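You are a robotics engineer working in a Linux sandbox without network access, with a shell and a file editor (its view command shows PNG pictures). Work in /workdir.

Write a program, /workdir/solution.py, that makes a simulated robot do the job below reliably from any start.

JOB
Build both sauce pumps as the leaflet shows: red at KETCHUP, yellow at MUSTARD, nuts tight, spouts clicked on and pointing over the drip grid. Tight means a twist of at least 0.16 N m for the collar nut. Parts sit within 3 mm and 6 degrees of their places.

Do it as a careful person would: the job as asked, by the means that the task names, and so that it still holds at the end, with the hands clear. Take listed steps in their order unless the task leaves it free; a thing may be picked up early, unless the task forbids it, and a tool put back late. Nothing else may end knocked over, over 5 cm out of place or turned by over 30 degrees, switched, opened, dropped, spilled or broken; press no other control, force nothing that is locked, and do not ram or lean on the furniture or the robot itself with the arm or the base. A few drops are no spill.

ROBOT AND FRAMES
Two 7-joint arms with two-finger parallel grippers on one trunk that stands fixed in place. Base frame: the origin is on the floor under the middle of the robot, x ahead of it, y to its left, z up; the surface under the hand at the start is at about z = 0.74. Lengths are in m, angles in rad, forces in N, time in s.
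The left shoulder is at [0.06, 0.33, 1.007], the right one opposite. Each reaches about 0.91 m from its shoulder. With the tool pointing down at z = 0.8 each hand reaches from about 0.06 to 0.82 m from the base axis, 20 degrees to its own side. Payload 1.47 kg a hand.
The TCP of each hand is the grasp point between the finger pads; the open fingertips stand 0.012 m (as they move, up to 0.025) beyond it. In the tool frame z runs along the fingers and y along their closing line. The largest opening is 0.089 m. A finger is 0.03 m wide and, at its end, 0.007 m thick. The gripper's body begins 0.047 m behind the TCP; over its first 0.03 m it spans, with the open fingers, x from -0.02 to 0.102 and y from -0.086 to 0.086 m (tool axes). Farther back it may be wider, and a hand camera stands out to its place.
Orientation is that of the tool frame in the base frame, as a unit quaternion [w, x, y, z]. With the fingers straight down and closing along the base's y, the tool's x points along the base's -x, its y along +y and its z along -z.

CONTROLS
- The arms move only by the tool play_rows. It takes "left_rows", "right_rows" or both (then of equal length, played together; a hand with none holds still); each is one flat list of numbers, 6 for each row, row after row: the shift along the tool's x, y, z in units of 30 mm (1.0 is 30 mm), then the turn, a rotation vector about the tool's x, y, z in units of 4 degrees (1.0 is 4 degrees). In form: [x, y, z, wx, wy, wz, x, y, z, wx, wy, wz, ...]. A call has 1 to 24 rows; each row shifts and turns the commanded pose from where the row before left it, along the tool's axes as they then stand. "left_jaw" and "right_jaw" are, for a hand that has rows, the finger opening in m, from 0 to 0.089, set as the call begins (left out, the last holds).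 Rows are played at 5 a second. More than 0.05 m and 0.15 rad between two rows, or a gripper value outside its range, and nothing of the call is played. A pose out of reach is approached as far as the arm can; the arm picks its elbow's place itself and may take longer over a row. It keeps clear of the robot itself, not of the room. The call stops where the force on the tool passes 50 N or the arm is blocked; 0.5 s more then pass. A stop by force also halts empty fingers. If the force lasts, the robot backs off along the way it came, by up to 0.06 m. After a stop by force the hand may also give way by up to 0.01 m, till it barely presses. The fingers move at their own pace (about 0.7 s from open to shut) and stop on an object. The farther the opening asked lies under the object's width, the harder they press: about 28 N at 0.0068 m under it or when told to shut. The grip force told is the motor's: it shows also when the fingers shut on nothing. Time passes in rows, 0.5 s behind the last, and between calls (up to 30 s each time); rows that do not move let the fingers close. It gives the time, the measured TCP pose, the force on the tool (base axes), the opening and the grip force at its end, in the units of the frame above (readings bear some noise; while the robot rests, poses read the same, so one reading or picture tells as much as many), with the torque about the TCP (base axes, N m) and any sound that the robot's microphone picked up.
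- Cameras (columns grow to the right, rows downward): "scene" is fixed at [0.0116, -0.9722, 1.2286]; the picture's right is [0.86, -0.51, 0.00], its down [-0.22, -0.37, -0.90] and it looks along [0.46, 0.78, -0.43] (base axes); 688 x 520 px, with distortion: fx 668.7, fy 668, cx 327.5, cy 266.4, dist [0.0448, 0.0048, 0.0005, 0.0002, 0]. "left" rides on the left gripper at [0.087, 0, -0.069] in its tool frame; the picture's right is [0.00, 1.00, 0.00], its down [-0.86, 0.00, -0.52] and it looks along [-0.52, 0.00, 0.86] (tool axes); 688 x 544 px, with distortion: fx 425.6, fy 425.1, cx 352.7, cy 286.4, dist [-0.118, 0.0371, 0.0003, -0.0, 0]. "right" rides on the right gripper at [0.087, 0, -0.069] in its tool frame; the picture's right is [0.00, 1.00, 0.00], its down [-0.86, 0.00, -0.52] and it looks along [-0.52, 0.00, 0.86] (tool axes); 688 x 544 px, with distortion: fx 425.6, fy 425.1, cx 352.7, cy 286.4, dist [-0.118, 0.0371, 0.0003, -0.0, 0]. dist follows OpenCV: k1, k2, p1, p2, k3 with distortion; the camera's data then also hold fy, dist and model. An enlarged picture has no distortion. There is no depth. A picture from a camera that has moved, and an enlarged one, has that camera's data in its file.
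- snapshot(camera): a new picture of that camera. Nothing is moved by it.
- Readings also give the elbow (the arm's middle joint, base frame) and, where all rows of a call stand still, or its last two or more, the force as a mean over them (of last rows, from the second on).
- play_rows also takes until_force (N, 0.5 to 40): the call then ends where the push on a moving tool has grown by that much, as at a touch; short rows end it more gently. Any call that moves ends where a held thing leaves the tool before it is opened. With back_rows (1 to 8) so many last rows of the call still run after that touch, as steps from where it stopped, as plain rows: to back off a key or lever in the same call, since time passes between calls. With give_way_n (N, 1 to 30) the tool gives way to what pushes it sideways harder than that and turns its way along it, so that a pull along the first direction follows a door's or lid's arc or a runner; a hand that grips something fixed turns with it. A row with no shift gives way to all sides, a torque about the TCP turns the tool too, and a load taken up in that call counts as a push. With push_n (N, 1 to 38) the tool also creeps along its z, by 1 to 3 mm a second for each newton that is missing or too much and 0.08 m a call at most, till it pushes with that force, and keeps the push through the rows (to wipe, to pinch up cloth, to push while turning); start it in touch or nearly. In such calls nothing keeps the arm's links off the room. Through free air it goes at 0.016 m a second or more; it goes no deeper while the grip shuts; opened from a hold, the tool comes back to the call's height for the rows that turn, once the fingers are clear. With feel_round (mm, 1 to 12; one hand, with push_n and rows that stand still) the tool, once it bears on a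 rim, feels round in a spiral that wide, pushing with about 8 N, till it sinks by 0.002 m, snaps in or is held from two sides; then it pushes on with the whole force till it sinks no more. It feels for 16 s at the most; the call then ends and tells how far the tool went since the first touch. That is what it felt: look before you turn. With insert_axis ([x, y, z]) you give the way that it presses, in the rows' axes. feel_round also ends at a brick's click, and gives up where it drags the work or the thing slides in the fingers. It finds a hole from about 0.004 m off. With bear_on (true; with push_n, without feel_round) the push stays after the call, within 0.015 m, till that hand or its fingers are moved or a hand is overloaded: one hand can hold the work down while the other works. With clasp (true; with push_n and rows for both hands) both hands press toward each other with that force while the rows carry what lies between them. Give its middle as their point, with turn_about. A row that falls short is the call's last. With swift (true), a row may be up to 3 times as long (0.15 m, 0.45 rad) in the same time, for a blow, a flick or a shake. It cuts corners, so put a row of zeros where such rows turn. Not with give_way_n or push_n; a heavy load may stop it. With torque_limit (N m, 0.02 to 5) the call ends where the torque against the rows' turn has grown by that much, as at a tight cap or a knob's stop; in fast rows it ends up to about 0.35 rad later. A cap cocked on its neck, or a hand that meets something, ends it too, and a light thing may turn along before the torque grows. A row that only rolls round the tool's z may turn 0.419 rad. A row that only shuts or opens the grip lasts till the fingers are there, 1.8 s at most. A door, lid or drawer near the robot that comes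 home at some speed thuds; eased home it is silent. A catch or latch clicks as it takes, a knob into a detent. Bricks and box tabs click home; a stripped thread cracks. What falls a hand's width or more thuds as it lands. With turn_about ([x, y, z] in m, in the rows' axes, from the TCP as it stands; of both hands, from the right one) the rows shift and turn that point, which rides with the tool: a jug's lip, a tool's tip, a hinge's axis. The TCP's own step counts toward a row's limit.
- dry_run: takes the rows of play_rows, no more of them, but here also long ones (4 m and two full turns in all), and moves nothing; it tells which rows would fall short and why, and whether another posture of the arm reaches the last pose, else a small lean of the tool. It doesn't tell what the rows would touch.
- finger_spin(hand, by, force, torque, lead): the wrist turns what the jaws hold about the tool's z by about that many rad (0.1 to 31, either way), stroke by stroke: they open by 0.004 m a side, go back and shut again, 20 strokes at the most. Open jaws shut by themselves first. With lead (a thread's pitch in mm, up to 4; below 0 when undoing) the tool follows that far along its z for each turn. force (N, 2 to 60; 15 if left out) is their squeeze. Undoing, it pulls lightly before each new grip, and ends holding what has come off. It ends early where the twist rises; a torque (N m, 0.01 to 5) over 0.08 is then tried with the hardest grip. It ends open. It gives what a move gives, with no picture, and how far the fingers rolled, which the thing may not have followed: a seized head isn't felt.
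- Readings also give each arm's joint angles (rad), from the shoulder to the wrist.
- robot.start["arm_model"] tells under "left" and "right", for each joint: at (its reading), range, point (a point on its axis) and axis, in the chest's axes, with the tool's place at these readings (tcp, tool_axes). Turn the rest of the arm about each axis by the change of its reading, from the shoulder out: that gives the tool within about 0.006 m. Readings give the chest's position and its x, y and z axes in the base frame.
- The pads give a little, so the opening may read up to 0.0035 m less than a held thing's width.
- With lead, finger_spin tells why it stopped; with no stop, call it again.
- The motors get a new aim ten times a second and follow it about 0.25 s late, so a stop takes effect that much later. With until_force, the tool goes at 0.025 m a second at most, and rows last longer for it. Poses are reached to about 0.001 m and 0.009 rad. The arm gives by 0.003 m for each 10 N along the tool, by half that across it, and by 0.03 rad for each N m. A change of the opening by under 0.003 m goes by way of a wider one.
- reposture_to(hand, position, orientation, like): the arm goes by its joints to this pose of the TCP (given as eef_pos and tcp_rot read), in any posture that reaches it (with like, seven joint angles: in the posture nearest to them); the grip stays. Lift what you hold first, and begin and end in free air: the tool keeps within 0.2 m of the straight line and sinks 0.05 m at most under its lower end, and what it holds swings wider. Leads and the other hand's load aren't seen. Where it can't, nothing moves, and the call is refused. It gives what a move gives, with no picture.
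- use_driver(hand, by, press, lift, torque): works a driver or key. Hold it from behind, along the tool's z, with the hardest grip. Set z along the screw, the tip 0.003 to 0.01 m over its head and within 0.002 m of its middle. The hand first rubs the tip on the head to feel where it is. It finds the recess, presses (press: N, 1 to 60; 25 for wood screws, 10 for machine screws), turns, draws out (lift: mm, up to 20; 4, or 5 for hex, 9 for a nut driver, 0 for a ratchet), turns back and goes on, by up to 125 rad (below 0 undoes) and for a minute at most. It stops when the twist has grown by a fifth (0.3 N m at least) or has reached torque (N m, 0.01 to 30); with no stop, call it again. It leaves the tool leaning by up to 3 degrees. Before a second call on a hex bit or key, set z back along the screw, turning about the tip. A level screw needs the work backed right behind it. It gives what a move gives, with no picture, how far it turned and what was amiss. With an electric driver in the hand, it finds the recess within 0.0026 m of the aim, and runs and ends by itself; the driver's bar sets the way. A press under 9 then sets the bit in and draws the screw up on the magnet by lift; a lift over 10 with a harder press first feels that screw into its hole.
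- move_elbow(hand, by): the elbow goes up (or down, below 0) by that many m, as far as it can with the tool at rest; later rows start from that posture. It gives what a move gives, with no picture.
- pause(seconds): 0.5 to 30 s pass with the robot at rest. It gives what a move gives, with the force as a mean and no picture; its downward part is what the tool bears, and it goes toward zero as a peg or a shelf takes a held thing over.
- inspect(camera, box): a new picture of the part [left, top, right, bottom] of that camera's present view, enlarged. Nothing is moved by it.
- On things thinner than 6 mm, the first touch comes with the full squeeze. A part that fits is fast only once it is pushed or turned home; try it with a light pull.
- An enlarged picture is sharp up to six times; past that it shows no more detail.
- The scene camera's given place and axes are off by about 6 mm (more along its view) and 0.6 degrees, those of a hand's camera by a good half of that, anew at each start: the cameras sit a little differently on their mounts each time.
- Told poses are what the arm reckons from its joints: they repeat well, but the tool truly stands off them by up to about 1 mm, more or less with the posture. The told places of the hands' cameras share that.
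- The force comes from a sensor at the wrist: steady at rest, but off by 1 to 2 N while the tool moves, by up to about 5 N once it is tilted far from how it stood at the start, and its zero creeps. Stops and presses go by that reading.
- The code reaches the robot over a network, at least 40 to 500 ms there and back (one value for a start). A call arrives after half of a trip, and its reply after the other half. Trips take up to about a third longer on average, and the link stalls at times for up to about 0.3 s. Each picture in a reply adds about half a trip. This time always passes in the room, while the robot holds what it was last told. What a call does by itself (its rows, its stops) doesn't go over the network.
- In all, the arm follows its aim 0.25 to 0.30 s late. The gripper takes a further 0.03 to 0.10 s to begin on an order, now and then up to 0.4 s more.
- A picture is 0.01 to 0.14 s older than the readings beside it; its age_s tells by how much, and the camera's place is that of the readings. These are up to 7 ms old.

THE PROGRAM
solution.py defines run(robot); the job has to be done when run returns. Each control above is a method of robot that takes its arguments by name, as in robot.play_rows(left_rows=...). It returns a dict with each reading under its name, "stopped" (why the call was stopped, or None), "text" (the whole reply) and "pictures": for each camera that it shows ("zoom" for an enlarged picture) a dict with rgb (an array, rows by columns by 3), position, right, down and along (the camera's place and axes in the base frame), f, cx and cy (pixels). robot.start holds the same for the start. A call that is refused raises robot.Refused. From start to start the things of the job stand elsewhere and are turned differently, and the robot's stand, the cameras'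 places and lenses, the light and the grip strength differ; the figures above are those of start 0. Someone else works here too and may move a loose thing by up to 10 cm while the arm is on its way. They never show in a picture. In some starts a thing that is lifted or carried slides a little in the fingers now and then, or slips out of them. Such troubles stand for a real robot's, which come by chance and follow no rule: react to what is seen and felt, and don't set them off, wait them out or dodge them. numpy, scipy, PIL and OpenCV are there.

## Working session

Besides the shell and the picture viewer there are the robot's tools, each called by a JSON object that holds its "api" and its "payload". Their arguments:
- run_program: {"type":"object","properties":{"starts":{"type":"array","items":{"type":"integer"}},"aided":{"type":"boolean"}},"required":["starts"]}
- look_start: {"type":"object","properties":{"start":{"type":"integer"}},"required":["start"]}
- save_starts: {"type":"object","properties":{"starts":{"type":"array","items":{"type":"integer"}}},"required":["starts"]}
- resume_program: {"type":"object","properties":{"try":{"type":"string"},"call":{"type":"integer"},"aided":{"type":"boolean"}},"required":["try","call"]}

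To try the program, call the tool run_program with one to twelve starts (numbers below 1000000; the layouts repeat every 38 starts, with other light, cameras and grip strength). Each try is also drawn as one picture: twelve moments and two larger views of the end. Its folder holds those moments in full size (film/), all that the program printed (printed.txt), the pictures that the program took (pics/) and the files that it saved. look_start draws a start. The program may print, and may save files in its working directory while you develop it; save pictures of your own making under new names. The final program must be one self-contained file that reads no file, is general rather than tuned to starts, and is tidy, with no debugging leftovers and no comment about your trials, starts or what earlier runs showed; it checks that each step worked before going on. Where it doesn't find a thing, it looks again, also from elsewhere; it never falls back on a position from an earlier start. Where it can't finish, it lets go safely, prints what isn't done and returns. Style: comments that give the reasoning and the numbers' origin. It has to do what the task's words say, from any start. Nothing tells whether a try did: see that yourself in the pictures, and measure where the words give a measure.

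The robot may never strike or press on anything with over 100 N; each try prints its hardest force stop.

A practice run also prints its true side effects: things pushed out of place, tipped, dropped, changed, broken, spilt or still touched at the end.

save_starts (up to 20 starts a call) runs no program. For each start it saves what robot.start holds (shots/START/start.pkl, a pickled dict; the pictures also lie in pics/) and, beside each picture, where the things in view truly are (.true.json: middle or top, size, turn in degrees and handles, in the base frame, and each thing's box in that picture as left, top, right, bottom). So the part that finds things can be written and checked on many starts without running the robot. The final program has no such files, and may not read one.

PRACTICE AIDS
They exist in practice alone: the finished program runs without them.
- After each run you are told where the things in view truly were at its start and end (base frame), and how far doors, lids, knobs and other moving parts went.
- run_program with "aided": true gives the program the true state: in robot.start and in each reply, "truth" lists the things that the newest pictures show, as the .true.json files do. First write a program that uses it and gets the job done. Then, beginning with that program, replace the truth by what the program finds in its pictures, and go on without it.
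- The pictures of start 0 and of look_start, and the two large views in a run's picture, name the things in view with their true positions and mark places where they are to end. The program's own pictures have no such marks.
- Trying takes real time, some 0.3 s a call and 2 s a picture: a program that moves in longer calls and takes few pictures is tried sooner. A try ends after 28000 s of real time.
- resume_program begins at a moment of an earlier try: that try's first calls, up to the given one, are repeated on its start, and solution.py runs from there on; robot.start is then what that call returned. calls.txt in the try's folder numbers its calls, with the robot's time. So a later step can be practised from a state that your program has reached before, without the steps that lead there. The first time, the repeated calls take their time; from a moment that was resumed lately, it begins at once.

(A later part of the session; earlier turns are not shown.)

View /workdir/v/a.png

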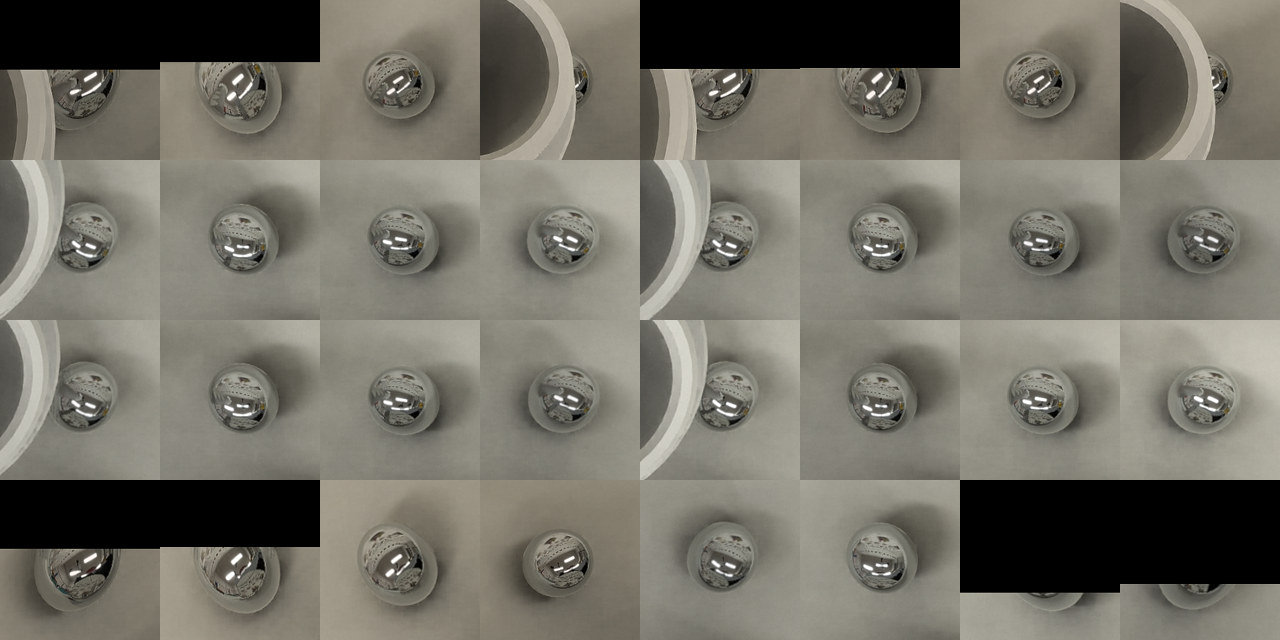

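```bash
cd /workdir; echo "=== 27"; sed -n '/STEP spring yellow/,$p' runs/037_start27/log.txt | grep -v "^    c.*repo" | cut -c1-190 | head -70
```

```text
=== 27
STEP spring yellow c420 cpu 99 wall 1100
ROUTE spring [444.4 -233.8 740.0 y-0.0 t0.0] right [3.0 0.0 63.7 y0.0 t17.2] cost 0.79 opening 0.034
    c421 760.3 r play rows=4 [724.1 -230.3 949.0 y14.6 t17.4] w34.0 f [-0.3 -0.1 -0.1] mz0.02 q3=0.0 q7=-0.1
  measure cylinder c423 share 0.90 pale [743.6 -224.9 771.0 y-90.5 t0.0] moved [-0.1 -0.2  0. ] 
  measure spring c426 share 0.88 any [445.6 -234.2 740.0 y-0.0 t0.0] moved [ 1.1 -0.4 -0. ] 
    c427 767.3 r play rows=2 jaw=0.034 [448.2 -233.7 832.1 y15.0 t16.9] w34.0 f [-0.3  0.   0.3] mz0.02 q3=0.0 q7=-0.0
    c428 769.4 r play rows=7 force=4.0 [448.5 -233.7 803.6 y15.0 t17.0] w34.0 f [-0.3 -0.2  0.1] mz0.03 q3=0.0 q7=-0.0
    c429 771.2 r play rows=4 jaw=0.0 [448.6 -233.7 803.7 y15.0 t17.0] w22.8 f [-0.2  0.1  0.3] mz0.02 q3=0.0 q7=-0.0
    c430 772.3 r play rows=2 [448.4 -233.1 839.0 y15.0 t17.0] w22.8 f [-0.6 -0.1  0. ] mz0.02 q3=0.0 q7=-0.0
    c431 773.6 r play rows=2 [449.2 -233.6 869.5 y15.0 t17.1] w22.8 f [-0.3 -0.1 -0.1] mz0.02 q3=0.0 q7=-0.0
    c433 777.0 r play rows=4 [619.8 -217.7 988.1 y14.5 t16.9] w22.4 f [-0.3 -0.2  0.1] mz0.03 q3=-0.0 q7=-0.1
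    c435 779.8 r play rows=2 [746.7 -223.9 960.0 y14.5 t16.8] w22.4 f [-0.1 -0.3 -0.2] mz0.04 q3=-0.0 q7=-0.1
  above [743.5 -224.8 896.3 y14.6 t0.2] 
    c436 781.4 r play rows=4 [746.7 -224.1 960.7 y14.5 t16.9] w22.4 f [-0.3  0.1 -0.1] mz0.02 q3=-0.0 q7=-0.1
    c437 786.0 r play rows=24 force=3.0 [747.1 -224.1 944.4 y14.5 t16.8] w22.4 f [-0.3 -0.3  1. ] mz0.03 q3=-0.0 q7=-0.1 stopped in row 20 (right hand): the force on the tool changed by as m
    c438 787.8 r play rows=5 [747.0 -224.1 944.4 y14.5 t16.9] w22.4 f [-0.5 -0.6  2.5] mz0.04 q3=-0.0 q7=-0.1
  caught 30.2 [ 0.3 -0.1] [-0.2 -0.7  2.6] [-17. -49.]
    c439 789.7 r play rows=6 [745.5 -225.1 950.0 y14.5 t16.9] w22.4 f [-0.3 -0.2 -0.2] mz0.02 q3=-0.0 q7=-0.1
    c440 792.2 r play rows=21 force=3.0 [745.9 -224.8 944.5 y14.5 t16.8] w22.4 f [-0.1 -0.1  1.3] mz0.03 q3=-0.0 q7=-0.1 stopped in row 9 (right hand): the force on the tool changed by as mu
    c441 794.0 r play rows=5 [745.9 -224.9 944.4 y14.5 t16.9] w22.4 f [0.  0.  2.8] mz0.03 q3=-0.0 q7=-0.1
  caught 30.3 [-0.8 -0.9] [0.3 0.2 3. ] [20. 17.]
    c442 795.9 r play rows=6 [747.7 -225.6 950.2 y14.5 t16.9] w22.4 f [-0.4 -0.1  0. ] mz0.03 q3=-0.0 q7=-0.1
    c443 798.5 r play rows=21 force=3.0 [747.9 -225.5 944.4 y14.5 t16.8] w22.4 f [-0.3 -0.1  0.8] mz0.03 q3=-0.0 q7=-0.1 stopped in row 9 (right hand): the force on the tool changed by as mu
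    c444 800.3 r play rows=5 [747.9 -225.5 944.3 y14.5 t16.9] w22.4 f [-0.3 -0.1  2.6] mz0.03 q3=-0.0 q7=-0.1
  caught 30.2 [ 1.2 -1.5] [0.1 0.  2.6] [6. 6.]
    c445 802.2 r play rows=6 [746.4 -225.3 950.2 y14.5 t16.9] w22.4 f [-0.4  0.3 -0.4] mz0.01 q3=-0.0 q7=-0.1
    c446 804.7 r play rows=21 force=3.0 [746.7 -225.1 944.4 y14.5 t16.8] w22.4 f [-0.1 -0.3  0.9] mz0.04 q3=-0.0 q7=-0.1 stopped in row 9 (right hand): the force on the tool changed by as mu
    c447 806.5 r play rows=5 [746.6 -225.1 944.3 y14.5 t16.9] w22.4 f [ 0.  -0.1  2.5] mz0.04 q3=-0.0 q7=-0.1
  caught 30.2 [-0.1 -1.1] [ 0.4 -0.4  2.9] [ 32. -29.]
    c448 808.4 r play rows=6 [748.7 -224.7 950.0 y14.5 t16.9] w22.4 f [-0.4  0.2 -0.1] mz0.02 q3=-0.0 q7=-0.1
    c449 810.9 r play rows=21 force=3.0 [749.0 -224.7 944.3 y14.5 t16.9] w22.4 f [-0.3  0.   1. ] mz0.03 q3=-0.0 q7=-0.1 stopped in row 9 (right hand): the force on the tool changed by as mu
    c450 812.6 r play rows=5 [748.9 -224.7 944.3 y14.6 t16.9] w22.4 f [-0.1  0.3  2.8] mz0.01 q3=-0.0 q7=-0.1
  caught 30.1 [ 2.2 -0.7] [0.3 0.1 2.9] [20. 11.]
    c451 814.6 r play rows=6 [748.6 -223.8 950.1 y14.5 t16.9] w22.4 f [-0.4  0.1  0. ] mz0.02 q3=-0.0 q7=-0.1
    c452 819.5 r play rows=21 force=3.0 [749.1 -223.6 913.7 y14.5 t16.9] w22.4 f [-0.2  0.1  0.1] mz0.02 q3=-0.0 q7=-0.1
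  depth left -0.5 after 5 [2.4 0.4]
    c453 821.3 r play rows=4 jaw=0.034 [749.1 -223.6 913.9 y14.5 t16.9] w33.6 f [-0.2 -0.1  0.3] mz0.03 q3=-0.0 q7=-0.1
    c454 822.6 r play rows=2 [748.7 -223.8 945.3 y14.5 t16.9] w33.6 f [-0.3  0.2 -0.2] mz0.02 q3=-0.0 q7=-0.1
    c455 824.1 r play rows=4 [704.5 -230.3 948.5 y8.8 t31.3] w33.6 f [-0.3  0.   0.9] mz0.03 q3=-0.0 q7=-0.0
  bore c457 glint 1.49 disc 1.13 mottling 0.39
SETBACK the spring is not on its seat
    c458 827.2 r play rows=2 jaw=0.089 [704.8 -230.7 948.3 y8.8 t31.2] w88.3 f [-0.4  0.   0.1] mz0.03 q3=-0.0 q7=-0.0
    c484 860.5 l play rows=2 jaw=0.089 [270.1 580.1 1129.9 y51.7 t0.1] w88.8 f [-0.4  0.4  1.2] mz-0.03 q3=-0.0 q7=0.0
    c485 862.2 l play rows=5 [308.6 470.5 1095.6 y29.8 t20.1] w88.8 f [-0.3  0.5  1.4] mz-0.06 q3=0.1 q7=-0.1
SEARCH [461, 464, 467, 470, 473, 476, 479, 482, 487, 490, 493, 496, 499, 502, 505, 508] 16
   spring 0.50/0.66 0.35/0.52 0.48/0.32 0.29/0.36 0.35/0.26
found spring [890.7 509.6 740.0 y-0.0 t0.0] 
found spring [529.8 482.5 740.0 y-0.0 t0.0] 
    c512 901.0 l play rows=5 [770.7 416.4 948.2 y6.9 t6.9] w88.8 f [-0.5  0.6  0.9] mz-0.05 q3=0.0 q7=0.0
    c515 905.3 l play rows=6 [810.3 408.7 918.6 y5.7 t39.1] w88.8 f [-0.5  0.5  1.6] mz-0.08 q3=0.0 q7=0.0
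  examined spring c520 0.22 spring [889.6 507.5 740.0 y-136.6 t0.0] 1.00 
    c524 919.5 l play rows=5 [549.3 412.0 947.6 y9.7 t7.0] w88.8 f [0.1 0.4 1.5] mz-0.04 q3=0.0 q7=0.0
    c527 923.0 l play rows=6 [459.5 376.0 918.6 y6.2 t38.8] w88.8 f [-0.7  0.2  1.4] mz-0.06 q3=0.1 q7=-0.1
  examined spring c532 0.22 spring [521.1 532.3 752.7 y88.6 t77.5] 0.22 
  suspects spring 0.41 [744.0, -227.0, 878.0] 0.37 [640.0, -204.0, 765.0] 0.36 [744.0, -104.0, 881.0] 0.30 [639.0, -223.0, 760.0] 0.27 [652.0, -149.0, 762.0]
    c533 960.6 l play rows=8 [269.9 579.7 1130.5 y51.4 t0.1] w88.8 f [-0.3  0.4  0.9] mz-0.04 q3=-0.0 q7=0.0
    c537 966.2 r play rows=5 [732.6 -303.6 1059.8 y2.2 t6.8] w88.3 f [-0.5 -0.4  0.2] mz0.04 q3=-0.0 q7=-0.0
    c540 969.8 r play rows=6 [657.6 -322.0 1030.2 y0.5 t39.0] w88.3 f [-0.3  0.1  0.7] mz0.03 q3=-0.1 q7=0.0
  examined spring c545 0.31 spring [753.1 -230.0 852.4 y-30.5 t21.4] 0.93 
    c546 979.7 r play rows=6 [620.2 -131.1 946.2 y19.6 t6.7] w88.3 f [-0.5  0.4  0. ] mz0.03 q3=0.0 q7=0.0
    c549 983.0 r play rows=5 [652.2 -278.4 947.3 y4.9 t6.9] w88.3 f [-0.1  0.2  0.5] mz0.03 q3=-0.1 q7=-0.0
    c552 987.3 r play rows=6 [559.8 -304.0 917.5 y2.9 t39.0] w88.3 f [-0.5  0.1  0.6] mz0.04 q3=-0.1 q7=0.1
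  examined spring c557 0.28 spring [632.7 -247.6 745.8 y-115.4 t31.2] 0.86 
    c561 1001.4 r play rows=5 [716.4 -188.4 1062.9 y12.3 t6.9] w88.3 f [-0.5  0.   0.2] mz0.04 q3=-0.1 q7=-0.0
    c564 1004.8 r play rows=6 [673.7 -213.2 1032.8 y10.7 t38.9] w88.3 f [-1.   0.1  0.7] mz0.02 q3=-0.1 q7=-0.0
  examined spring c569 0.34 spring [746.8 -93.4 853.4 y68.0 t21.3] 0.93 
    c570 1015.9 r play rows=6 [621.6 -149.8 941.4 y17.9 t7.0] w88.3 f [-0.4 -0.1  0.6] mz0.03 q3=-0.0 q7=-0.0
    c573 1019.2 r play rows=5 [649.1 -297.7 940.9 y3.4 t7.0] w88.3 f [-0.5 -0.1  0.6] mz0.04 q3=-0.2 q7=-0.0
    c576 1022.7 r play rows=6 [554.5 -320.8 911.8 y1.2 t39.2] w88.3 f [-0.2  0.1  1. ] mz0.04 q3=-0.1 q7=0.2
  examined spring c581 0.38 spring [637.1 -194.0 753.5 y96.7 t65.3] 0.42 
```

```bash
cd /workdir; echo "=== 26"; grep -n -B4 -A4 "50 N\|passed" runs/037_start26/log.txt | cut -c1-260 | head -40; echo "=== 25"; grep -E "stroke|NUT|SETBACK|off the well" runs/037_start25/log.txt | cut -c1-120
```

```text
=== 26
624-    c614 1007.1 r play rows=3 n=12 [740.5 -142.6 914.3 y49.9 t6.0] w28.4 f [-3.2 -1.1 10.1] mz-0.01 q3=0.1 q7=-0.6
625-    c615 1008.3 r play rows=3 n=24 [740.3 -142.4 914.2 y49.9 t6.3] w28.8 f [-5.5 -3.  20.4] mz0.01 q3=0.1 q7=-0.6
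626-    c616 1009.5 r play rows=3 n=36 [739.6 -141.9 914.0 y50.0 t6.8] w30.4 f [-5.  -4.6 32.3] mz0.00 q3=0.1 q7=-0.6
627-    c617 1010.7 r play rows=3 n=36 [738.5 -141.2 913.8 y50.0 t7.3] w31.2 f [ 0.4 -2.4 34.2] mz0.02 q3=0.1 q7=-0.6
628:    c618 1012.6 r play rows=24 n=36 [740.5 -143.0 914.9 y38.6 t7.3] w28.1 f [-1.1 -1.7  3.6] mz0.01 q3=0.0 q7=-0.4 stops so far: 1, the hardest at 50 N stopped in row 7 (right hand): the force on the tool passed its limit at 50 N (the readings are from aft
629:    c619 1014.2 r play rows=5 [749.1 -147.4 948.0 y33.2 t5.8] w28.1 f [-0.2 -0.6 -0.1] mz0.00 q3=0.0 q7=-0.3 stops so far: 1, the hardest at 50 N
630-  stroke foot 0.8692 twist 0.025 [ 0.7317 -0.1508  0.8882] []
631:    c620 1016.8 r play rows=10 [732.3 -139.1 922.2 y88.2 t5.8] w28.1 f [-0.4 -0.2  0.2] mz-0.01 q3=0.2 q7=-1.2 stops so far: 1, the hardest at 50 N
632:    c621 1018.2 r play rows=6 force=3.0 [732.0 -139.1 914.5 y88.2 t5.8] w28.1 f [-0.2 -0.2  0.7] mz-0.01 q3=0.2 q7=-1.2 stops so far: 1, the hardest at 50 N stopped in row 4 (right hand): the force on the tool changed by as much as was asked; the commanded
633:    c622 1019.5 r play rows=3 n=12 [732.4 -138.9 914.3 y88.1 t5.7] w28.8 f [-3.3 -1.8 10.2] mz-0.02 q3=0.2 q7=-1.2 stops so far: 1, the hardest at 50 N
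634:    c623 1020.7 r play rows=3 n=24 [731.3 -138.8 914.0 y88.3 t5.9] w29.1 f [-4.6 -1.6 21.3] mz-0.02 q3=0.2 q7=-1.2 stops so far: 1, the hardest at 50 N
635:    c624 1021.9 r play rows=3 n=36 [730.1 -138.9 913.8 y88.1 t5.9] w30.8 f [-4.4 -2.  33. ] mz-0.02 q3=0.2 q7=-1.2 stops so far: 1, the hardest at 50 N
636:    c625 1023.1 r play rows=3 n=36 [728.7 -138.6 913.6 y88.3 t6.2] w32.0 f [-3.1 -1.2 35.2] mz-0.02 q3=0.2 q7=-1.2 stops so far: 1, the hardest at 50 N
637:    c626 1025.6 r play rows=24 n=36 [733.4 -138.6 914.4 y71.1 t6.5] w28.4 f [-0.1 -1.   3.4] mz-0.01 q3=0.2 q7=-1.0 stops so far: 2, the hardest at 50 N stopped in row 10 (right hand): the force on the tool passed its limit at 50 N (the readings are from a
638:    c627 1027.8 r play rows=8 [741.6 -144.4 948.7 y33.0 t6.1] w28.1 f [-0.3  0.   0.4] mz-0.02 q3=0.0 q7=-0.3 stops so far: 2, the hardest at 50 N
639-  stroke foot 0.8690 twist -0.006 [ 0.7302 -0.1504  0.888 ] []
640:    c628 1030.4 r play rows=10 [731.6 -139.9 922.4 y88.1 t5.4] w28.1 f [-0.5 -0.3  0. ] mz-0.01 q3=0.2 q7=-1.2 stops so far: 2, the hardest at 50 N
641:    c629 1031.8 r play rows=6 force=3.0 [732.0 -139.7 914.6 y88.1 t5.4] w28.1 f [-0.8 -0.6  1. ] mz-0.02 q3=0.2 q7=-1.2 stops so far: 2, the hardest at 50 N stopped in row 4 (right hand): the force on the tool changed by as much as was asked; the commanded
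642:    c630 1033.0 r play rows=3 n=12 [732.2 -139.5 914.4 y88.0 t5.2] w28.4 f [-3.8 -2.  11. ] mz-0.04 q3=0.2 q7=-1.2 stops so far: 2, the hardest at 50 N
643:    c631 1034.3 r play rows=3 n=24 [731.3 -139.8 913.8 y88.0 t5.4] w29.6 f [-4.3 -1.8 21.3] mz-0.04 q3=0.2 q7=-1.2 stops so far: 2, the hardest at 50 N
644:    c632 1035.5 r play rows=3 n=36 [730.5 -139.4 913.3 y88.0 t5.5] w30.8 f [-4.4 -2.1 33.4] mz-0.03 q3=0.2 q7=-1.2 stops so far: 2, the hardest at 50 N
645:    c633 1036.7 r play rows=3 n=36 [729.3 -139.5 913.1 y88.2 t5.7] w31.6 f [-1.2 -0.5 33.9] mz-0.02 q3=0.2 q7=-1.2 stops so far: 2, the hardest at 50 N
646:    c634 1042.1 r play rows=24 n=36 [739.5 -141.7 913.8 y34.0 t7.3] w30.0 f [-0.9  1.7 35.1] mz0.18 q3=0.0 q7=-0.3 stops so far: 2, the hardest at 50 N
647:    c635 1044.0 r play rows=5 [741.8 -141.9 914.5 y33.3 t5.5] w28.1 f [-0.3 -0.1  0.9] mz-0.02 q3=0.0 q7=-0.3 stops so far: 2, the hardest at 50 N stopped in row 5 (right hand): the held thing left the tool; the commanded pose is now the measured one
648:    c636 1045.0 r play rows=2 [742.2 -145.4 924.7 y33.3 t5.6] w28.1 f [-0.5 -0.3  0.2] mz-0.01 q3=0.0 q7=-0.3 stops so far: 2, the hardest at 50 N
649-  stroke foot 0.8681 twist 0.212 [ 0.73   -0.1486  0.8871] []
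650:    c637 1046.2 r play rows=3 [737.4 -146.6 980.4 y33.2 t5.6] w28.1 f [-0.4 -0.8  0.6] mz-0.01 q3=0.0 q7=-0.3 stops so far: 2, the hardest at 50 N
651:    c638 1048.1 r play rows=2 [729.1 -148.5 1001.7 y33.2 t5.6] w28.1 f [-0.2 -0.4  0.1] mz-0.01 q3=0.0 q7=-0.3 stops so far: 2, the hardest at 50 N
652:    c639 1050.5 r repo  [573.2 -217.5 1001.5 y12.5 t23.0] w28.1 f [-0.7 -0.6  0.1] mz-0.01 q3=-0.0 q7=0.0 stops so far: 2, the hardest at 50 N
653:    c640 1051.9 r play rows=4 [573.6 -217.3 911.7 y12.6 t22.8] w28.1 f [-0.8 -0.5  0.3] mz0.00 q3=-0.0 q7=0.0 stops so far: 2, the hardest at 50 N
654:    c641 1053.0 r paus  [573.6 -217.4 911.9 y12.6 t23.0] w28.1 f [-0.7 -0.5  0.2] mz0.00 q3=-0.0 q7=0.0 stops so far: 2, the hardest at 50 N
655-  measure stand c642 share 0.78 any [697.3 -207.4 740.0 y-94.2 t0.0] moved [-0.3  0.6  0. ] 
656:    c643 1055.3 r play rows=4 [653.0 -168.1 963.1 y12.6 t23.0] w28.1 f [-0.7 -0.6 -0.1] mz0.01 q3=-0.0 q7=0.1 stops so far: 2, the hardest at 50 N
657:    c644 1056.4 r paus  [652.8 -168.4 963.0 y12.6 t23.0] w28.1 f [-0.4 -0.7 -0.1] mz0.01 q3=-0.0 q7=0.1 stops so far: 2, the hardest at 50 N
658-  measure nut c645 share 0.80 dark [733.9 -149.1 869.5 y-94.2 t0.0] moved [ 2.3  2.1 -0. ] 
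659-  off the well [  2.3   0.6 129.5]
660-STEP nut yellow c645 cpu 111 wall 1612
661-ROUTE nut [720.2 -649.5 740.0 y0.0 t0.0] right [3.5 0.0 30.2 y0.0 t17.2] cost 1.12 opening 0.056
662:    c646 1059.1 r play rows=5 [702.2 -274.1 999.0 y10.9 t17.5] w28.1 f [-1.  -0.3  0.1] mz-0.01 q3=-0.0 q7=-0.1 stops so far: 2, the hardest at 50 N
663:    c647 1060.2 r paus  [702.1 -273.7 999.0 y10.9 t17.5] w28.1 f [-0.8 -0.2 -0.1] mz-0.01 q3=-0.0 q7=-0.1 stops so far: 2, the hardest at 50 N
=== 25
NUT right [582.8 -6.7 919.1 y129.1 t0.0] 3.3600000000000003
  stroke foot 0.8732 twist 0.040 [ 0.5832 -0.0078  0.8922] []
  stroke foot 0.8723 twist 0.040 [ 0.5838 -0.0081  0.8913] []
  stroke foot 0.8711 twist 0.030 [ 0.5843 -0.008   0.8901] []
  stroke foot 0.8699 twist 0.020 [ 0.5835 -0.0075  0.8889] []
  stroke foot 0.8690 twist 0.030 [ 0.5835 -0.0076  0.888 ] []
  stroke foot 0.8681 twist 0.049 [ 0.582  -0.0061  0.8871] []
  stroke foot 0.8677 twist 0.187 [ 0.5816 -0.0055  0.8867] []
  stroke foot 0.8677 twist 0.258 [ 0.5816 -0.0058  0.8867] []
  off the well [  3.    0.5 129.5]
NUT right [699.3 -26.7 921.6 y90.0 t11.5] 2.3800000000000003
  stroke foot 0.8731 twist 0.052 [ 0.6992 -0.0362  0.8921] []
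  stroke foot 0.8726 twist 0.039 [ 0.6984 -0.0361  0.8916] []
  stroke foot 0.8713 twist 0.045 [ 0.6993 -0.0351  0.8903] []
  stroke foot 0.8711 twist 0.042 [ 0.6995 -0.0348  0.8901] []
  stroke foot 0.8711 twist 0.028 [ 0.6989 -0.0338  0.8901] []
  stroke foot 0.8707 twist 0.029 [ 0.6992 -0.0344  0.8897] []
  stroke foot 0.8708 twist 0.061 [ 0.6994 -0.0341  0.8898] []
  stroke foot 0.8703 twist 0.014 [ 0.699  -0.0343  0.8893] []
  stroke foot 0.8701 twist 0.032 [ 0.6995 -0.0339  0.8891] []
  stroke foot 0.8696 twist 0.045 [ 0.6995 -0.0329  0.8886] []
  stroke foot 0.8692 twist 0.042 [ 0.6989 -0.034   0.8882] []
  stroke foot 0.8690 twist 0.022 [ 0.699  -0.0331  0.888 ] []
  stroke foot 0.8687 twist 0.029 [ 0.6979 -0.0325  0.8877] []
  stroke foot 0.8686 twist 0.041 [ 0.7    -0.033   0.8876] []
  stroke foot 0.8681 twist 0.029 [ 0.6996 -0.0333  0.8871] []
  stroke foot 0.8684 twist 0.052 [ 0.7    -0.0328  0.8874] []
  stroke foot 0.8685 twist 0.029 [ 0.6988 -0.0328  0.8875] []
  stroke foot 0.8688 twist 0.030 [ 0.6997 -0.0326  0.8878] []
SETBACK the nut does not come tight
NUT right [697.9 -26.8 915.4 y98.0 t11.5] 2.5200000000000005
  stroke foot 0.8676 twist 0.093 [ 0.6999 -0.0375  0.8866] []
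  stroke foot 0.8676 twist 0.297 [ 0.6974 -0.0342  0.8866] []
  stroke foot 0.8687 twist 0.032 [ 0.6985 -0.0342  0.8877] []
  stroke foot 0.8686 twist 0.030 [ 0.6989 -0.0333  0.8876] []
  stroke foot 0.8686 twist 0.022 [ 0.6988 -0.0343  0.8876] []
  stroke foot 0.8682 twist 0.047 [ 0.6991 -0.0342  0.8872] []
  stroke foot 0.8685 twist 0.040 [ 0.6987 -0.0321  0.8875] []
  stroke foot 0.8675 twist 0.239 [ 0.6983 -0.0328  0.8865] []
  off the well [  2.8   1.9 129.5]
SETBACK the yellow spout is not where it was seen
```

```bash
cd /workdir; sed -n '/SETBACK the nut does not/,/off the well/p' runs/037_start25/log.txt | sed 's/stopped in row/S/; s/(right hand): //; s/the force on the tool changed by as much.*/touch/' | cut -c1-170 | head -64; grep -h "bore" runs/03[4-7]*/log.txt | awk '{printf "%s/%s/%s  ", $4,$6,$8} END{print ""}'
```

```text
SETBACK the nut does not come tight
NUT right [697.9 -26.8 915.4 y98.0 t11.5] 2.5200000000000005
    c735 1455.3 r play rows=2 [707.1 -30.9 1001.1 y35.0 t11.6] w28.0 f [-0.9 -0.6  0. ] mz0.03 q3=0.0 q7=-0.2 stops so far: 14
    c736 1457.7 r repo  [676.8 -35.1 1000.2 y98.2 t11.3] w28.0 f [-0.5 -0.3  0. ] mz0.00 q3=-0.0 q7=-1.3 stops so far: 14
    c737 1459.2 r play rows=2 jaw=0.029 [687.3 -31.1 971.2 y97.9 t11.6] w28.0 f [-0.6 -0.4  0.5] mz0.00 q3=0.0 q7=-1.3 stops so far: 14
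    c738 1460.6 r play rows=3 [697.8 -27.2 926.1 y97.9 t11.4] w28.0 f [-0.2 -0.9 -0.6] mz0.02 q3=0.0 q7=-1.4 stops so far: 14
    c739 1462.2 r play rows=3 [698.1 -27.1 923.2 y97.9 t11.5] w28.0 f [-0.5 -0.5 -0.1] mz0.00 q3=0.0 q7=-1.4 stops so far: 14
    c740 1464.0 r play rows=6 force=3.0 [698.5 -27.1 914.8 y97.9 t11.5] w28.0 f [-0.9 -0.4  0.8] mz0.00 q3=0.0 q7=-1.4 stops so far: 14 S 5 touch
    c741 1465.4 r play rows=3 n=12 [698.7 -26.6 914.6 y97.8 t11.1] w28.8 f [-2.1 -3.5 10.1] mz0.02 q3=0.0 q7=-1.4 stops so far: 14
    c742 1466.9 r play rows=3 n=12 [697.7 -26.7 914.6 y98.0 t11.4] w28.8 f [-0.6 -1.1 11.8] mz0.02 q3=0.0 q7=-1.4 stops so far: 14
    c743 1471.5 r play rows=18 n=12 [706.4 -44.7 914.2 y-46.3 t11.5] w28.5 f [-1.1 -2.5 12.8] mz0.11 q3=-0.5 q7=1.2 stops so far: 14
    c744 1473.0 r play rows=3 [706.7 -41.7 920.9 y-46.3 t11.4] w28.0 f [-0.6 -0.5  0.2] mz0.03 q3=-0.5 q7=1.2 stops so far: 14
  stroke foot 0.8676 twist 0.093 [ 0.6999 -0.0375  0.8866] []
    c745 1478.3 r play rows=22 [697.2 -27.5 921.4 y97.8 t11.0] w28.0 f [-0.4 -0.4  0.1] mz0.00 q3=0.1 q7=-1.3 stops so far: 14
    c746 1480.0 r play rows=6 force=3.0 [697.6 -27.6 915.1 y97.7 t11.0] w28.0 f [-0.8 -0.4  0.6] mz0.00 q3=0.1 q7=-1.3 stops so far: 14 S 4 touch
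    c747 1481.5 r play rows=3 n=12 [697.6 -27.2 914.9 y97.7 t10.7] w28.5 f [-2.4 -3.6 10.1] mz0.01 q3=0.1 q7=-1.3 stops so far: 14
    c748 1482.9 r play rows=3 n=24 [696.7 -27.2 914.3 y97.8 t10.9] w29.3 f [-2.3 -4.  21.9] mz0.03 q3=0.1 q7=-1.3 stops so far: 14
    c749 1484.5 r play rows=3 n=36 [696.2 -27.3 914.0 y97.8 t11.0] w30.0 f [-5.1 -5.  33.2] mz0.03 q3=0.1 q7=-1.3 stops so far: 14
    c750 1486.0 r play rows=3 n=36 [694.9 -27.4 913.7 y98.0 t11.2] w31.2 f [-2.8 -2.5 35.3] mz0.05 q3=0.1 q7=-1.3 stops so far: 14
    c751 1491.7 r play rows=24 n=36 [703.6 -27.7 914.3 y43.6 t13.1] w30.5 f [-3.3 -0.6 34.9] mz0.28 q3=-0.1 q7=-0.4 stops so far: 14
    c752 1493.7 r play rows=5 [704.6 -24.0 914.7 y42.8 t10.6] w28.0 f [-0.8  0.3  0.6] mz0.01 q3=-0.1 q7=-0.4 stops so far: 14 S 5 the held thing left the tool; the comma
    c753 1494.9 r play rows=2 [706.0 -31.1 924.9 y42.8 t11.7] w28.0 f [-0.5 -0.7 -0.2] mz0.02 q3=-0.1 q7=-0.4 stops so far: 14
  stroke foot 0.8676 twist 0.297 [ 0.6974 -0.0342  0.8866] []
    c754 1497.8 r play rows=10 [697.8 -27.4 922.0 y97.8 t11.5] w28.0 f [-0.6 -0.2 -0.2] mz0.01 q3=0.1 q7=-1.3 stops so far: 14
    c755 1499.5 r play rows=6 force=3.0 [697.6 -27.7 915.0 y97.8 t11.4] w28.5 f [-1.  -0.7  0.6] mz0.00 q3=0.1 q7=-1.3 stops so far: 14 S 4 touch
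    c756 1501.0 r play rows=3 n=12 [698.2 -27.0 914.7 y97.7 t11.4] w28.8 f [-3.4 -3.1 10.2] mz0.00 q3=0.1 q7=-1.3 stops so far: 14
    c757 1502.4 r play rows=3 n=24 [697.0 -27.2 914.3 y97.9 t11.4] w29.3 f [-3.9 -3.3 21.5] mz0.03 q3=0.1 q7=-1.3 stops so far: 14
    c758 1503.9 r play rows=3 n=36 [696.1 -27.1 914.1 y98.0 t11.3] w30.7 f [-5.2 -5.5 33.4] mz0.04 q3=0.1 q7=-1.3 stops so far: 14
    c759 1505.4 r play rows=3 n=36 [694.2 -27.5 913.7 y98.2 t11.7] w31.5 f [-2.5 -1.8 35.2] mz0.06 q3=0.1 q7=-1.3 stops so far: 14
    c760 1511.6 r play rows=24 n=36 [704.5 -27.7 915.5 y43.9 t13.4] w28.0 f [-0.4 -1.4  2.3] mz0.05 q3=-0.1 q7=-0.4 stops so far: 15 S 24 the arm was blocked; the command
    c761 1512.6 r play rows=5 [704.6 -27.4 915.5 y43.8 t13.6] w28.0 f [-0.9 -0.8  0.6] mz0.04 q3=-0.1 q7=-0.4 stops so far: 15 S 1 the held thing left the tool; the comma
    c762 1513.9 r play rows=2 [706.2 -30.8 924.4 y43.1 t11.5] w28.0 f [-0.8 -0.6 -0.2] mz0.02 q3=-0.1 q7=-0.4 stops so far: 15
  stroke foot 0.8687 twist 0.032 [ 0.6985 -0.0342  0.8877] []
    c763 1516.8 r play rows=10 [697.7 -27.0 922.9 y98.1 t11.6] w28.0 f [-0.4 -0.5 -0.1] mz0.01 q3=0.1 q7=-1.3 stops so far: 15
    c764 1518.4 r play rows=6 force=3.0 [697.7 -27.1 914.9 y98.0 t11.7] w28.5 f [-0.9 -0.5  0.7] mz0.00 q3=0.1 q7=-1.3 stops so far: 15 S 4 touch
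    c765 1519.9 r play rows=3 n=12 [697.9 -26.6 914.7 y97.9 t11.5] w28.8 f [-2.7 -3.8 10.2] mz0.01 q3=0.1 q7=-1.3 stops so far: 15
    c766 1521.4 r play rows=3 n=24 [696.8 -26.8 914.5 y98.1 t11.6] w29.3 f [-2.9 -3.  20.8] mz0.03 q3=0.1 q7=-1.3 stops so far: 15
    c767 1522.9 r play rows=3 n=36 [696.0 -26.6 914.1 y98.1 t11.5] w30.5 f [-4.8 -5.3 32.2] mz0.04 q3=0.1 q7=-1.3 stops so far: 15
    c768 1524.4 r play rows=3 n=36 [694.3 -26.7 913.9 y98.3 t11.9] w31.5 f [-3.2 -2.5 35.4] mz0.03 q3=0.1 q7=-1.3 stops so far: 15
    c769 1530.6 r play rows=24 n=36 [704.9 -26.8 915.4 y43.8 t13.4] w28.0 f [-1.1 -1.3  2.2] mz0.04 q3=-0.1 q7=-0.4 stops so far: 16 S 24 the arm was blocked; the command
    c770 1531.5 r play rows=5 [705.1 -26.4 915.6 y43.8 t13.6] w28.0 f [-0.8 -0.5  0.4] mz0.02 q3=-0.1 q7=-0.4 stops so far: 16 S 1 the held thing left the tool; the comma
    c771 1532.9 r play rows=2 [706.6 -30.7 924.7 y43.1 t11.5] w28.0 f [-0.4 -0.7 -0.1] mz0.03 q3=-0.1 q7=-0.4 stops so far: 16
  stroke foot 0.8686 twist 0.030 [ 0.6989 -0.0333  0.8876] []
    c772 1535.8 r play rows=10 [697.2 -27.2 923.0 y97.9 t11.6] w28.0 f [-0.3 -0.4 -0.2] mz0.02 q3=0.1 q7=-1.3 stops so far: 16
    c773 1537.4 r play rows=6 force=3.0 [697.3 -27.2 914.8 y97.8 t11.6] w28.0 f [-0.5 -0.6  0.7] mz0.01 q3=0.1 q7=-1.3 stops so far: 16 S 4 touch
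    c774 1538.9 r play rows=3 n=12 [697.7 -26.8 914.6 y97.8 t11.5] w28.8 f [-3.5 -3.7 10.6] mz0.02 q3=0.1 q7=-1.3 stops so far: 16
    c775 1540.3 r play rows=3 n=24 [696.8 -26.9 914.4 y97.9 t11.6] w29.3 f [-2.5 -2.9 21.1] mz0.05 q3=0.1 q7=-1.3 stops so far: 16
    c776 1541.8 r play rows=3 n=36 [696.0 -26.7 914.3 y98.0 t11.5] w30.0 f [-4.9 -5.6 33.5] mz0.05 q3=0.1 q7=-1.3 stops so far: 16
    c777 1543.3 r play rows=3 n=36 [694.2 -27.3 913.7 y98.2 t11.9] w31.5 f [-1.3 -1.  34.1] mz0.06 q3=0.2 q7=-1.3 stops so far: 16
    c778 1549.5 r play rows=24 n=36 [704.8 -27.8 915.3 y43.8 t13.3] w28.0 f [-1.2 -1.   1.9] mz0.04 q3=-0.1 q7=-0.4 stops so far: 17 S 24 the arm was blocked; the command
    c779 1550.5 r play rows=5 [705.0 -27.4 915.5 y43.6 t13.6] w28.0 f [-0.7 -0.4  0.3] mz0.03 q3=-0.1 q7=-0.4 stops so far: 17 S 1 the held thing left the tool; the comma
    c780 1551.8 r play rows=2 [705.9 -30.6 924.7 y42.8 t11.7] w28.0 f [-0.5 -0.2  0. ] mz0.02 q3=-0.1 q7=-0.4 stops so far: 17
  stroke foot 0.8686 twist 0.022 [ 0.6988 -0.0343  0.8876] []
    c781 1554.7 r play rows=10 [698.1 -27.1 923.1 y98.1 t11.6] w28.0 f [-0.6  0.   0. ] mz0.00 q3=0.2 q7=-1.3 stops so far: 17
    c782 1556.3 r play rows=6 force=3.0 [698.4 -27.3 915.1 y98.0 t11.6] w28.0 f [-0.5 -0.6  0.6] mz0.01 q3=0.2 q7=-1.3 stops so far: 17 S 4 touch
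    c783 1557.8 r play rows=3 n=12 [698.7 -26.7 914.5 y97.8 t11.2] w28.8 f [-3.  -3.3 10.5] mz0.01 q3=0.2 q7=-1.3 stops so far: 17
    c784 1559.3 r play rows=3 n=24 [697.6 -26.7 914.5 y98.0 t11.2] w28.8 f [-3.2 -3.4 21.6] mz0.02 q3=0.2 q7=-1.3 stops so far: 17
    c785 1560.8 r play rows=3 n=36 [697.1 -26.7 914.4 y98.1 t11.2] w30.0 f [-5.7 -5.  33.6] mz0.03 q3=0.2 q7=-1.3 stops so far: 17
    c786 1562.3 r play rows=3 n=36 [694.9 -27.2 913.8 y98.4 t11.7] w31.5 f [-1.2 -0.7 34.8] mz0.06 q3=0.2 q7=-1.3 stops so far: 17
    c787 1568.5 r play rows=24 n=36 [705.0 -27.7 915.0 y44.1 t13.7] w28.5 f [-1.8 -1.8  2.6] mz0.05 q3=-0.1 q7=-0.4 stops so far: 18 S 24 the arm was blocked; the command
    c788 1569.5 r play rows=5 [705.7 -27.7 915.4 y44.0 t13.8] w28.0 f [-0.5 -0.1  0.5] mz0.02 q3=-0.0 q7=-0.4 stops so far: 18 S 1 the held thing left the tool; the comma
    c789 1570.9 r play rows=2 [707.5 -31.0 924.8 y43.2 t11.4] w28.0 f [-0.5 -0.5 -0.2] mz0.02 q3=-0.1 q7=-0.4 stops so far: 18
  stroke foot 0.8682 twist 0.047 [ 0.6991 -0.0342  0.8872] []
    c790 1573.7 r play rows=10 [697.7 -26.6 922.5 y97.8 t11.4] w28.0 f [-0.5 -0.5 -0.3] mz0.01 q3=0.2 q7=-1.3 stops so far: 18
1.13/0.70/1.20  0.95/0.89/1.21  8.17/2.18/0.08  13.34/5.11/0.08  5.39/1.20/0.59  2.63/1.15/0.61  11.23/3.80/0.14  8.78/2.77/0.06  3.66/1.12/0.50  4.23/1.18/0.48  0.89/0.87/1.05  9.45/3.46/0.07  8.80/2.48/0.08  9.85/3.42/0.09  9.42/2.58/0.09  3.62/1.15/0.37  4.15/1.17/0.50  6.71/2.63/0.07  6.05/2.14/0.07  3.21/1.17/0.40  4.58/1.20/0.51  9.69/2.97/0.09  8.68/2.39/0.07  4.18/1.15/0.48  4.57/1.19/0.45  10.90/4.00/0.06  9.40/3.28/0.05  13.09/4.24/0.07  3.39/1.12/0.44  4.48/1.19/0.46  6.87/4.27/0.08  7.36/2.18/0.07  2.41/1.10/0.44  4.24/1.20/0.45  6.58/2.72/0.06  6.27/2.93/0.05  2.87/1.12/0.36  3.40/1.18/0.47  11.46/4.29/0.08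  5.35/3.57/0.05  2.51/1.15/0.38  1.83/1.13/0.39  6.46/4.42/0.06  5.33/3.92/0.07  2.07/1.11/0.42  1.49/1.13/0.39  
```

```bash
cd /workdir; for s in 20 21 23 24 26; do grep -E "stroke|NUT|off the well" runs/037_start$s/log.txt | awk '/NUT/{printf "\n%s %s %s: ", $2,$7,$8} /stroke/{printf "%.1f/%s ", ($3-0.86)*1000,$5} /off the/{printf "%s", $0}'; done; for s in 8 12 14; do grep -E "stroke|NUT|off the well" runs/036_start$s/log.txt | awk '/NUT/{printf "\n%s %s %s: ", $2,$7,$8} /stroke/{printf "%.1f/%s ", ($3-0.86)*1000,$5} /off the/{printf "%s", $0}'; done
```

```text
right t0.0] 3.3600000000000003: 13.8/0.020 12.7/0.030 11.5/0.030 10.6/0.020 9.7/0.050 8.8/0.041 8.6/0.268 8.2/0.248   off the well [  3.5   0.3 129.5]
right t0.0] 3.3600000000000003: 13.8/0.030 12.8/0.041 11.6/0.021 10.5/0.020 9.3/0.030 8.8/0.048 8.7/0.189 8.5/0.239   off the well [ -0.6  -0.  129.5]
right t0.0] 3.3600000000000003: 13.8/0.020 12.6/0.010 11.7/0.040 10.4/0.010 9.3/0.030 8.9/0.037 8.4/0.210 8.4/0.276   off the well [  2.4   1.2 129.5]
right t0.0] 3.3600000000000003: 13.8/0.030 12.5/0.030 11.7/0.020 10.4/0.040 9.2/0.030 8.8/0.039 8.6/0.179 8.3/0.238 8.3/0.278   off the well [  1.4   0.2 129.5]
right t0.0] 3.3600000000000003: 13.5/0.020 12.5/0.050 11.1/0.010 10.2/0.020 9.1/0.020 8.5/0.038 8.0/0.160 8.1/0.258 8.3/0.258   off the well [  2.9  -0.6 129.5]
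right t0.0] 3.3600000000000003: 13.4/-0.000 12.1/0.030 11.4/0.050 10.2/0.040 9.2/0.010 8.4/0.029 8.1/0.189 8.2/0.239   off the well [  1.7   0.7 129.5]
right t0.0] 3.3600000000000003: 14.4/0.050 13.3/0.040 12.2/0.030 11.3/0.030 10.1/0.040 9.5/0.050 9.6/0.070 9.4/0.269 9.3/0.278   off the well [  3.1   1.2 129.5]
right t0.0] 3.3600000000000003: 14.2/0.030 13.3/0.010 12.4/0.041 11.3/0.010 10.1/0.030 9.6/0.070 9.0/0.289 9.1/0.269   off the well [  2.9  -0.4 129.5]
right t5.7] 2.5200000000000005: 13.7/0.027 12.9/0.019 11.9/0.065 11.1/0.031 10.5/0.025 9.9/0.029 9.2/0.034 8.4/0.032 8.2/0.226 9.2/0.025 9.0/-0.006 8.1/0.212   off the well [  2.3   0.6 129.5]
right t0.0] 3.3600000000000003: 13.5/0.040 12.3/0.020 11.3/0.040 10.4/0.030 9.3/0.010 8.9/0.047 8.7/0.186 8.4/0.229   off the well [  2.1  -0.7 129.5]
left t0.0] 3.3600000000000003: 13.9/-0.050 12.6/0.040 11.4/0.050 10.5/0.010 9.2/0.030 8.9/0.029 8.3/0.159 8.4/0.208 8.2/0.308   off the well [  1.5  -1.8 129.5]
right t0.0] 3.3600000000000003: 14.2/0.020 12.8/0.030 11.9/0.010 10.8/0.020 9.6/0.020 9.2/0.080 8.7/0.229 8.6/0.268   off the well [  1.4   0.3 129.5]
right t0.0] 3.3600000000000003: 13.9/0.020 13.0/0.020 11.8/0.040 11.5/0.010 10.2/0.020 10.1/0.039 9.7/0.029 9.3/0.039 9.2/0.029 8.6/0.059 8.6/0.269 8.6/0.018 8.4/0.288   off the well [  1.8  -1.7 129.5]
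right t0.0] 3.3600000000000003: 13.7/0.030 12.7/0.050 11.5/0.040 10.8/0.020 9.7/0.010 9.2/0.080 8.8/0.287 8.6/0.239   off the well [  1.6  -0.6 129.5]
left t0.0] 3.3600000000000003: 12.8/0.030 11.7/0.039 10.6/0.021 9.6/0.020 8.6/0.020 7.8/0.038 7.6/0.127 7.5/0.257 7.5/0.286   off the well [  0.5  -2.  129.5]
right t0.0] 3.3600000000000003: 13.5/0.020 12.6/0.040 11.3/0.031 10.4/0.021 9.4/0.030 8.6/0.039 8.4/0.127 8.2/0.248 8.2/0.237   off the well [  2.1   0.3 129.5]
```

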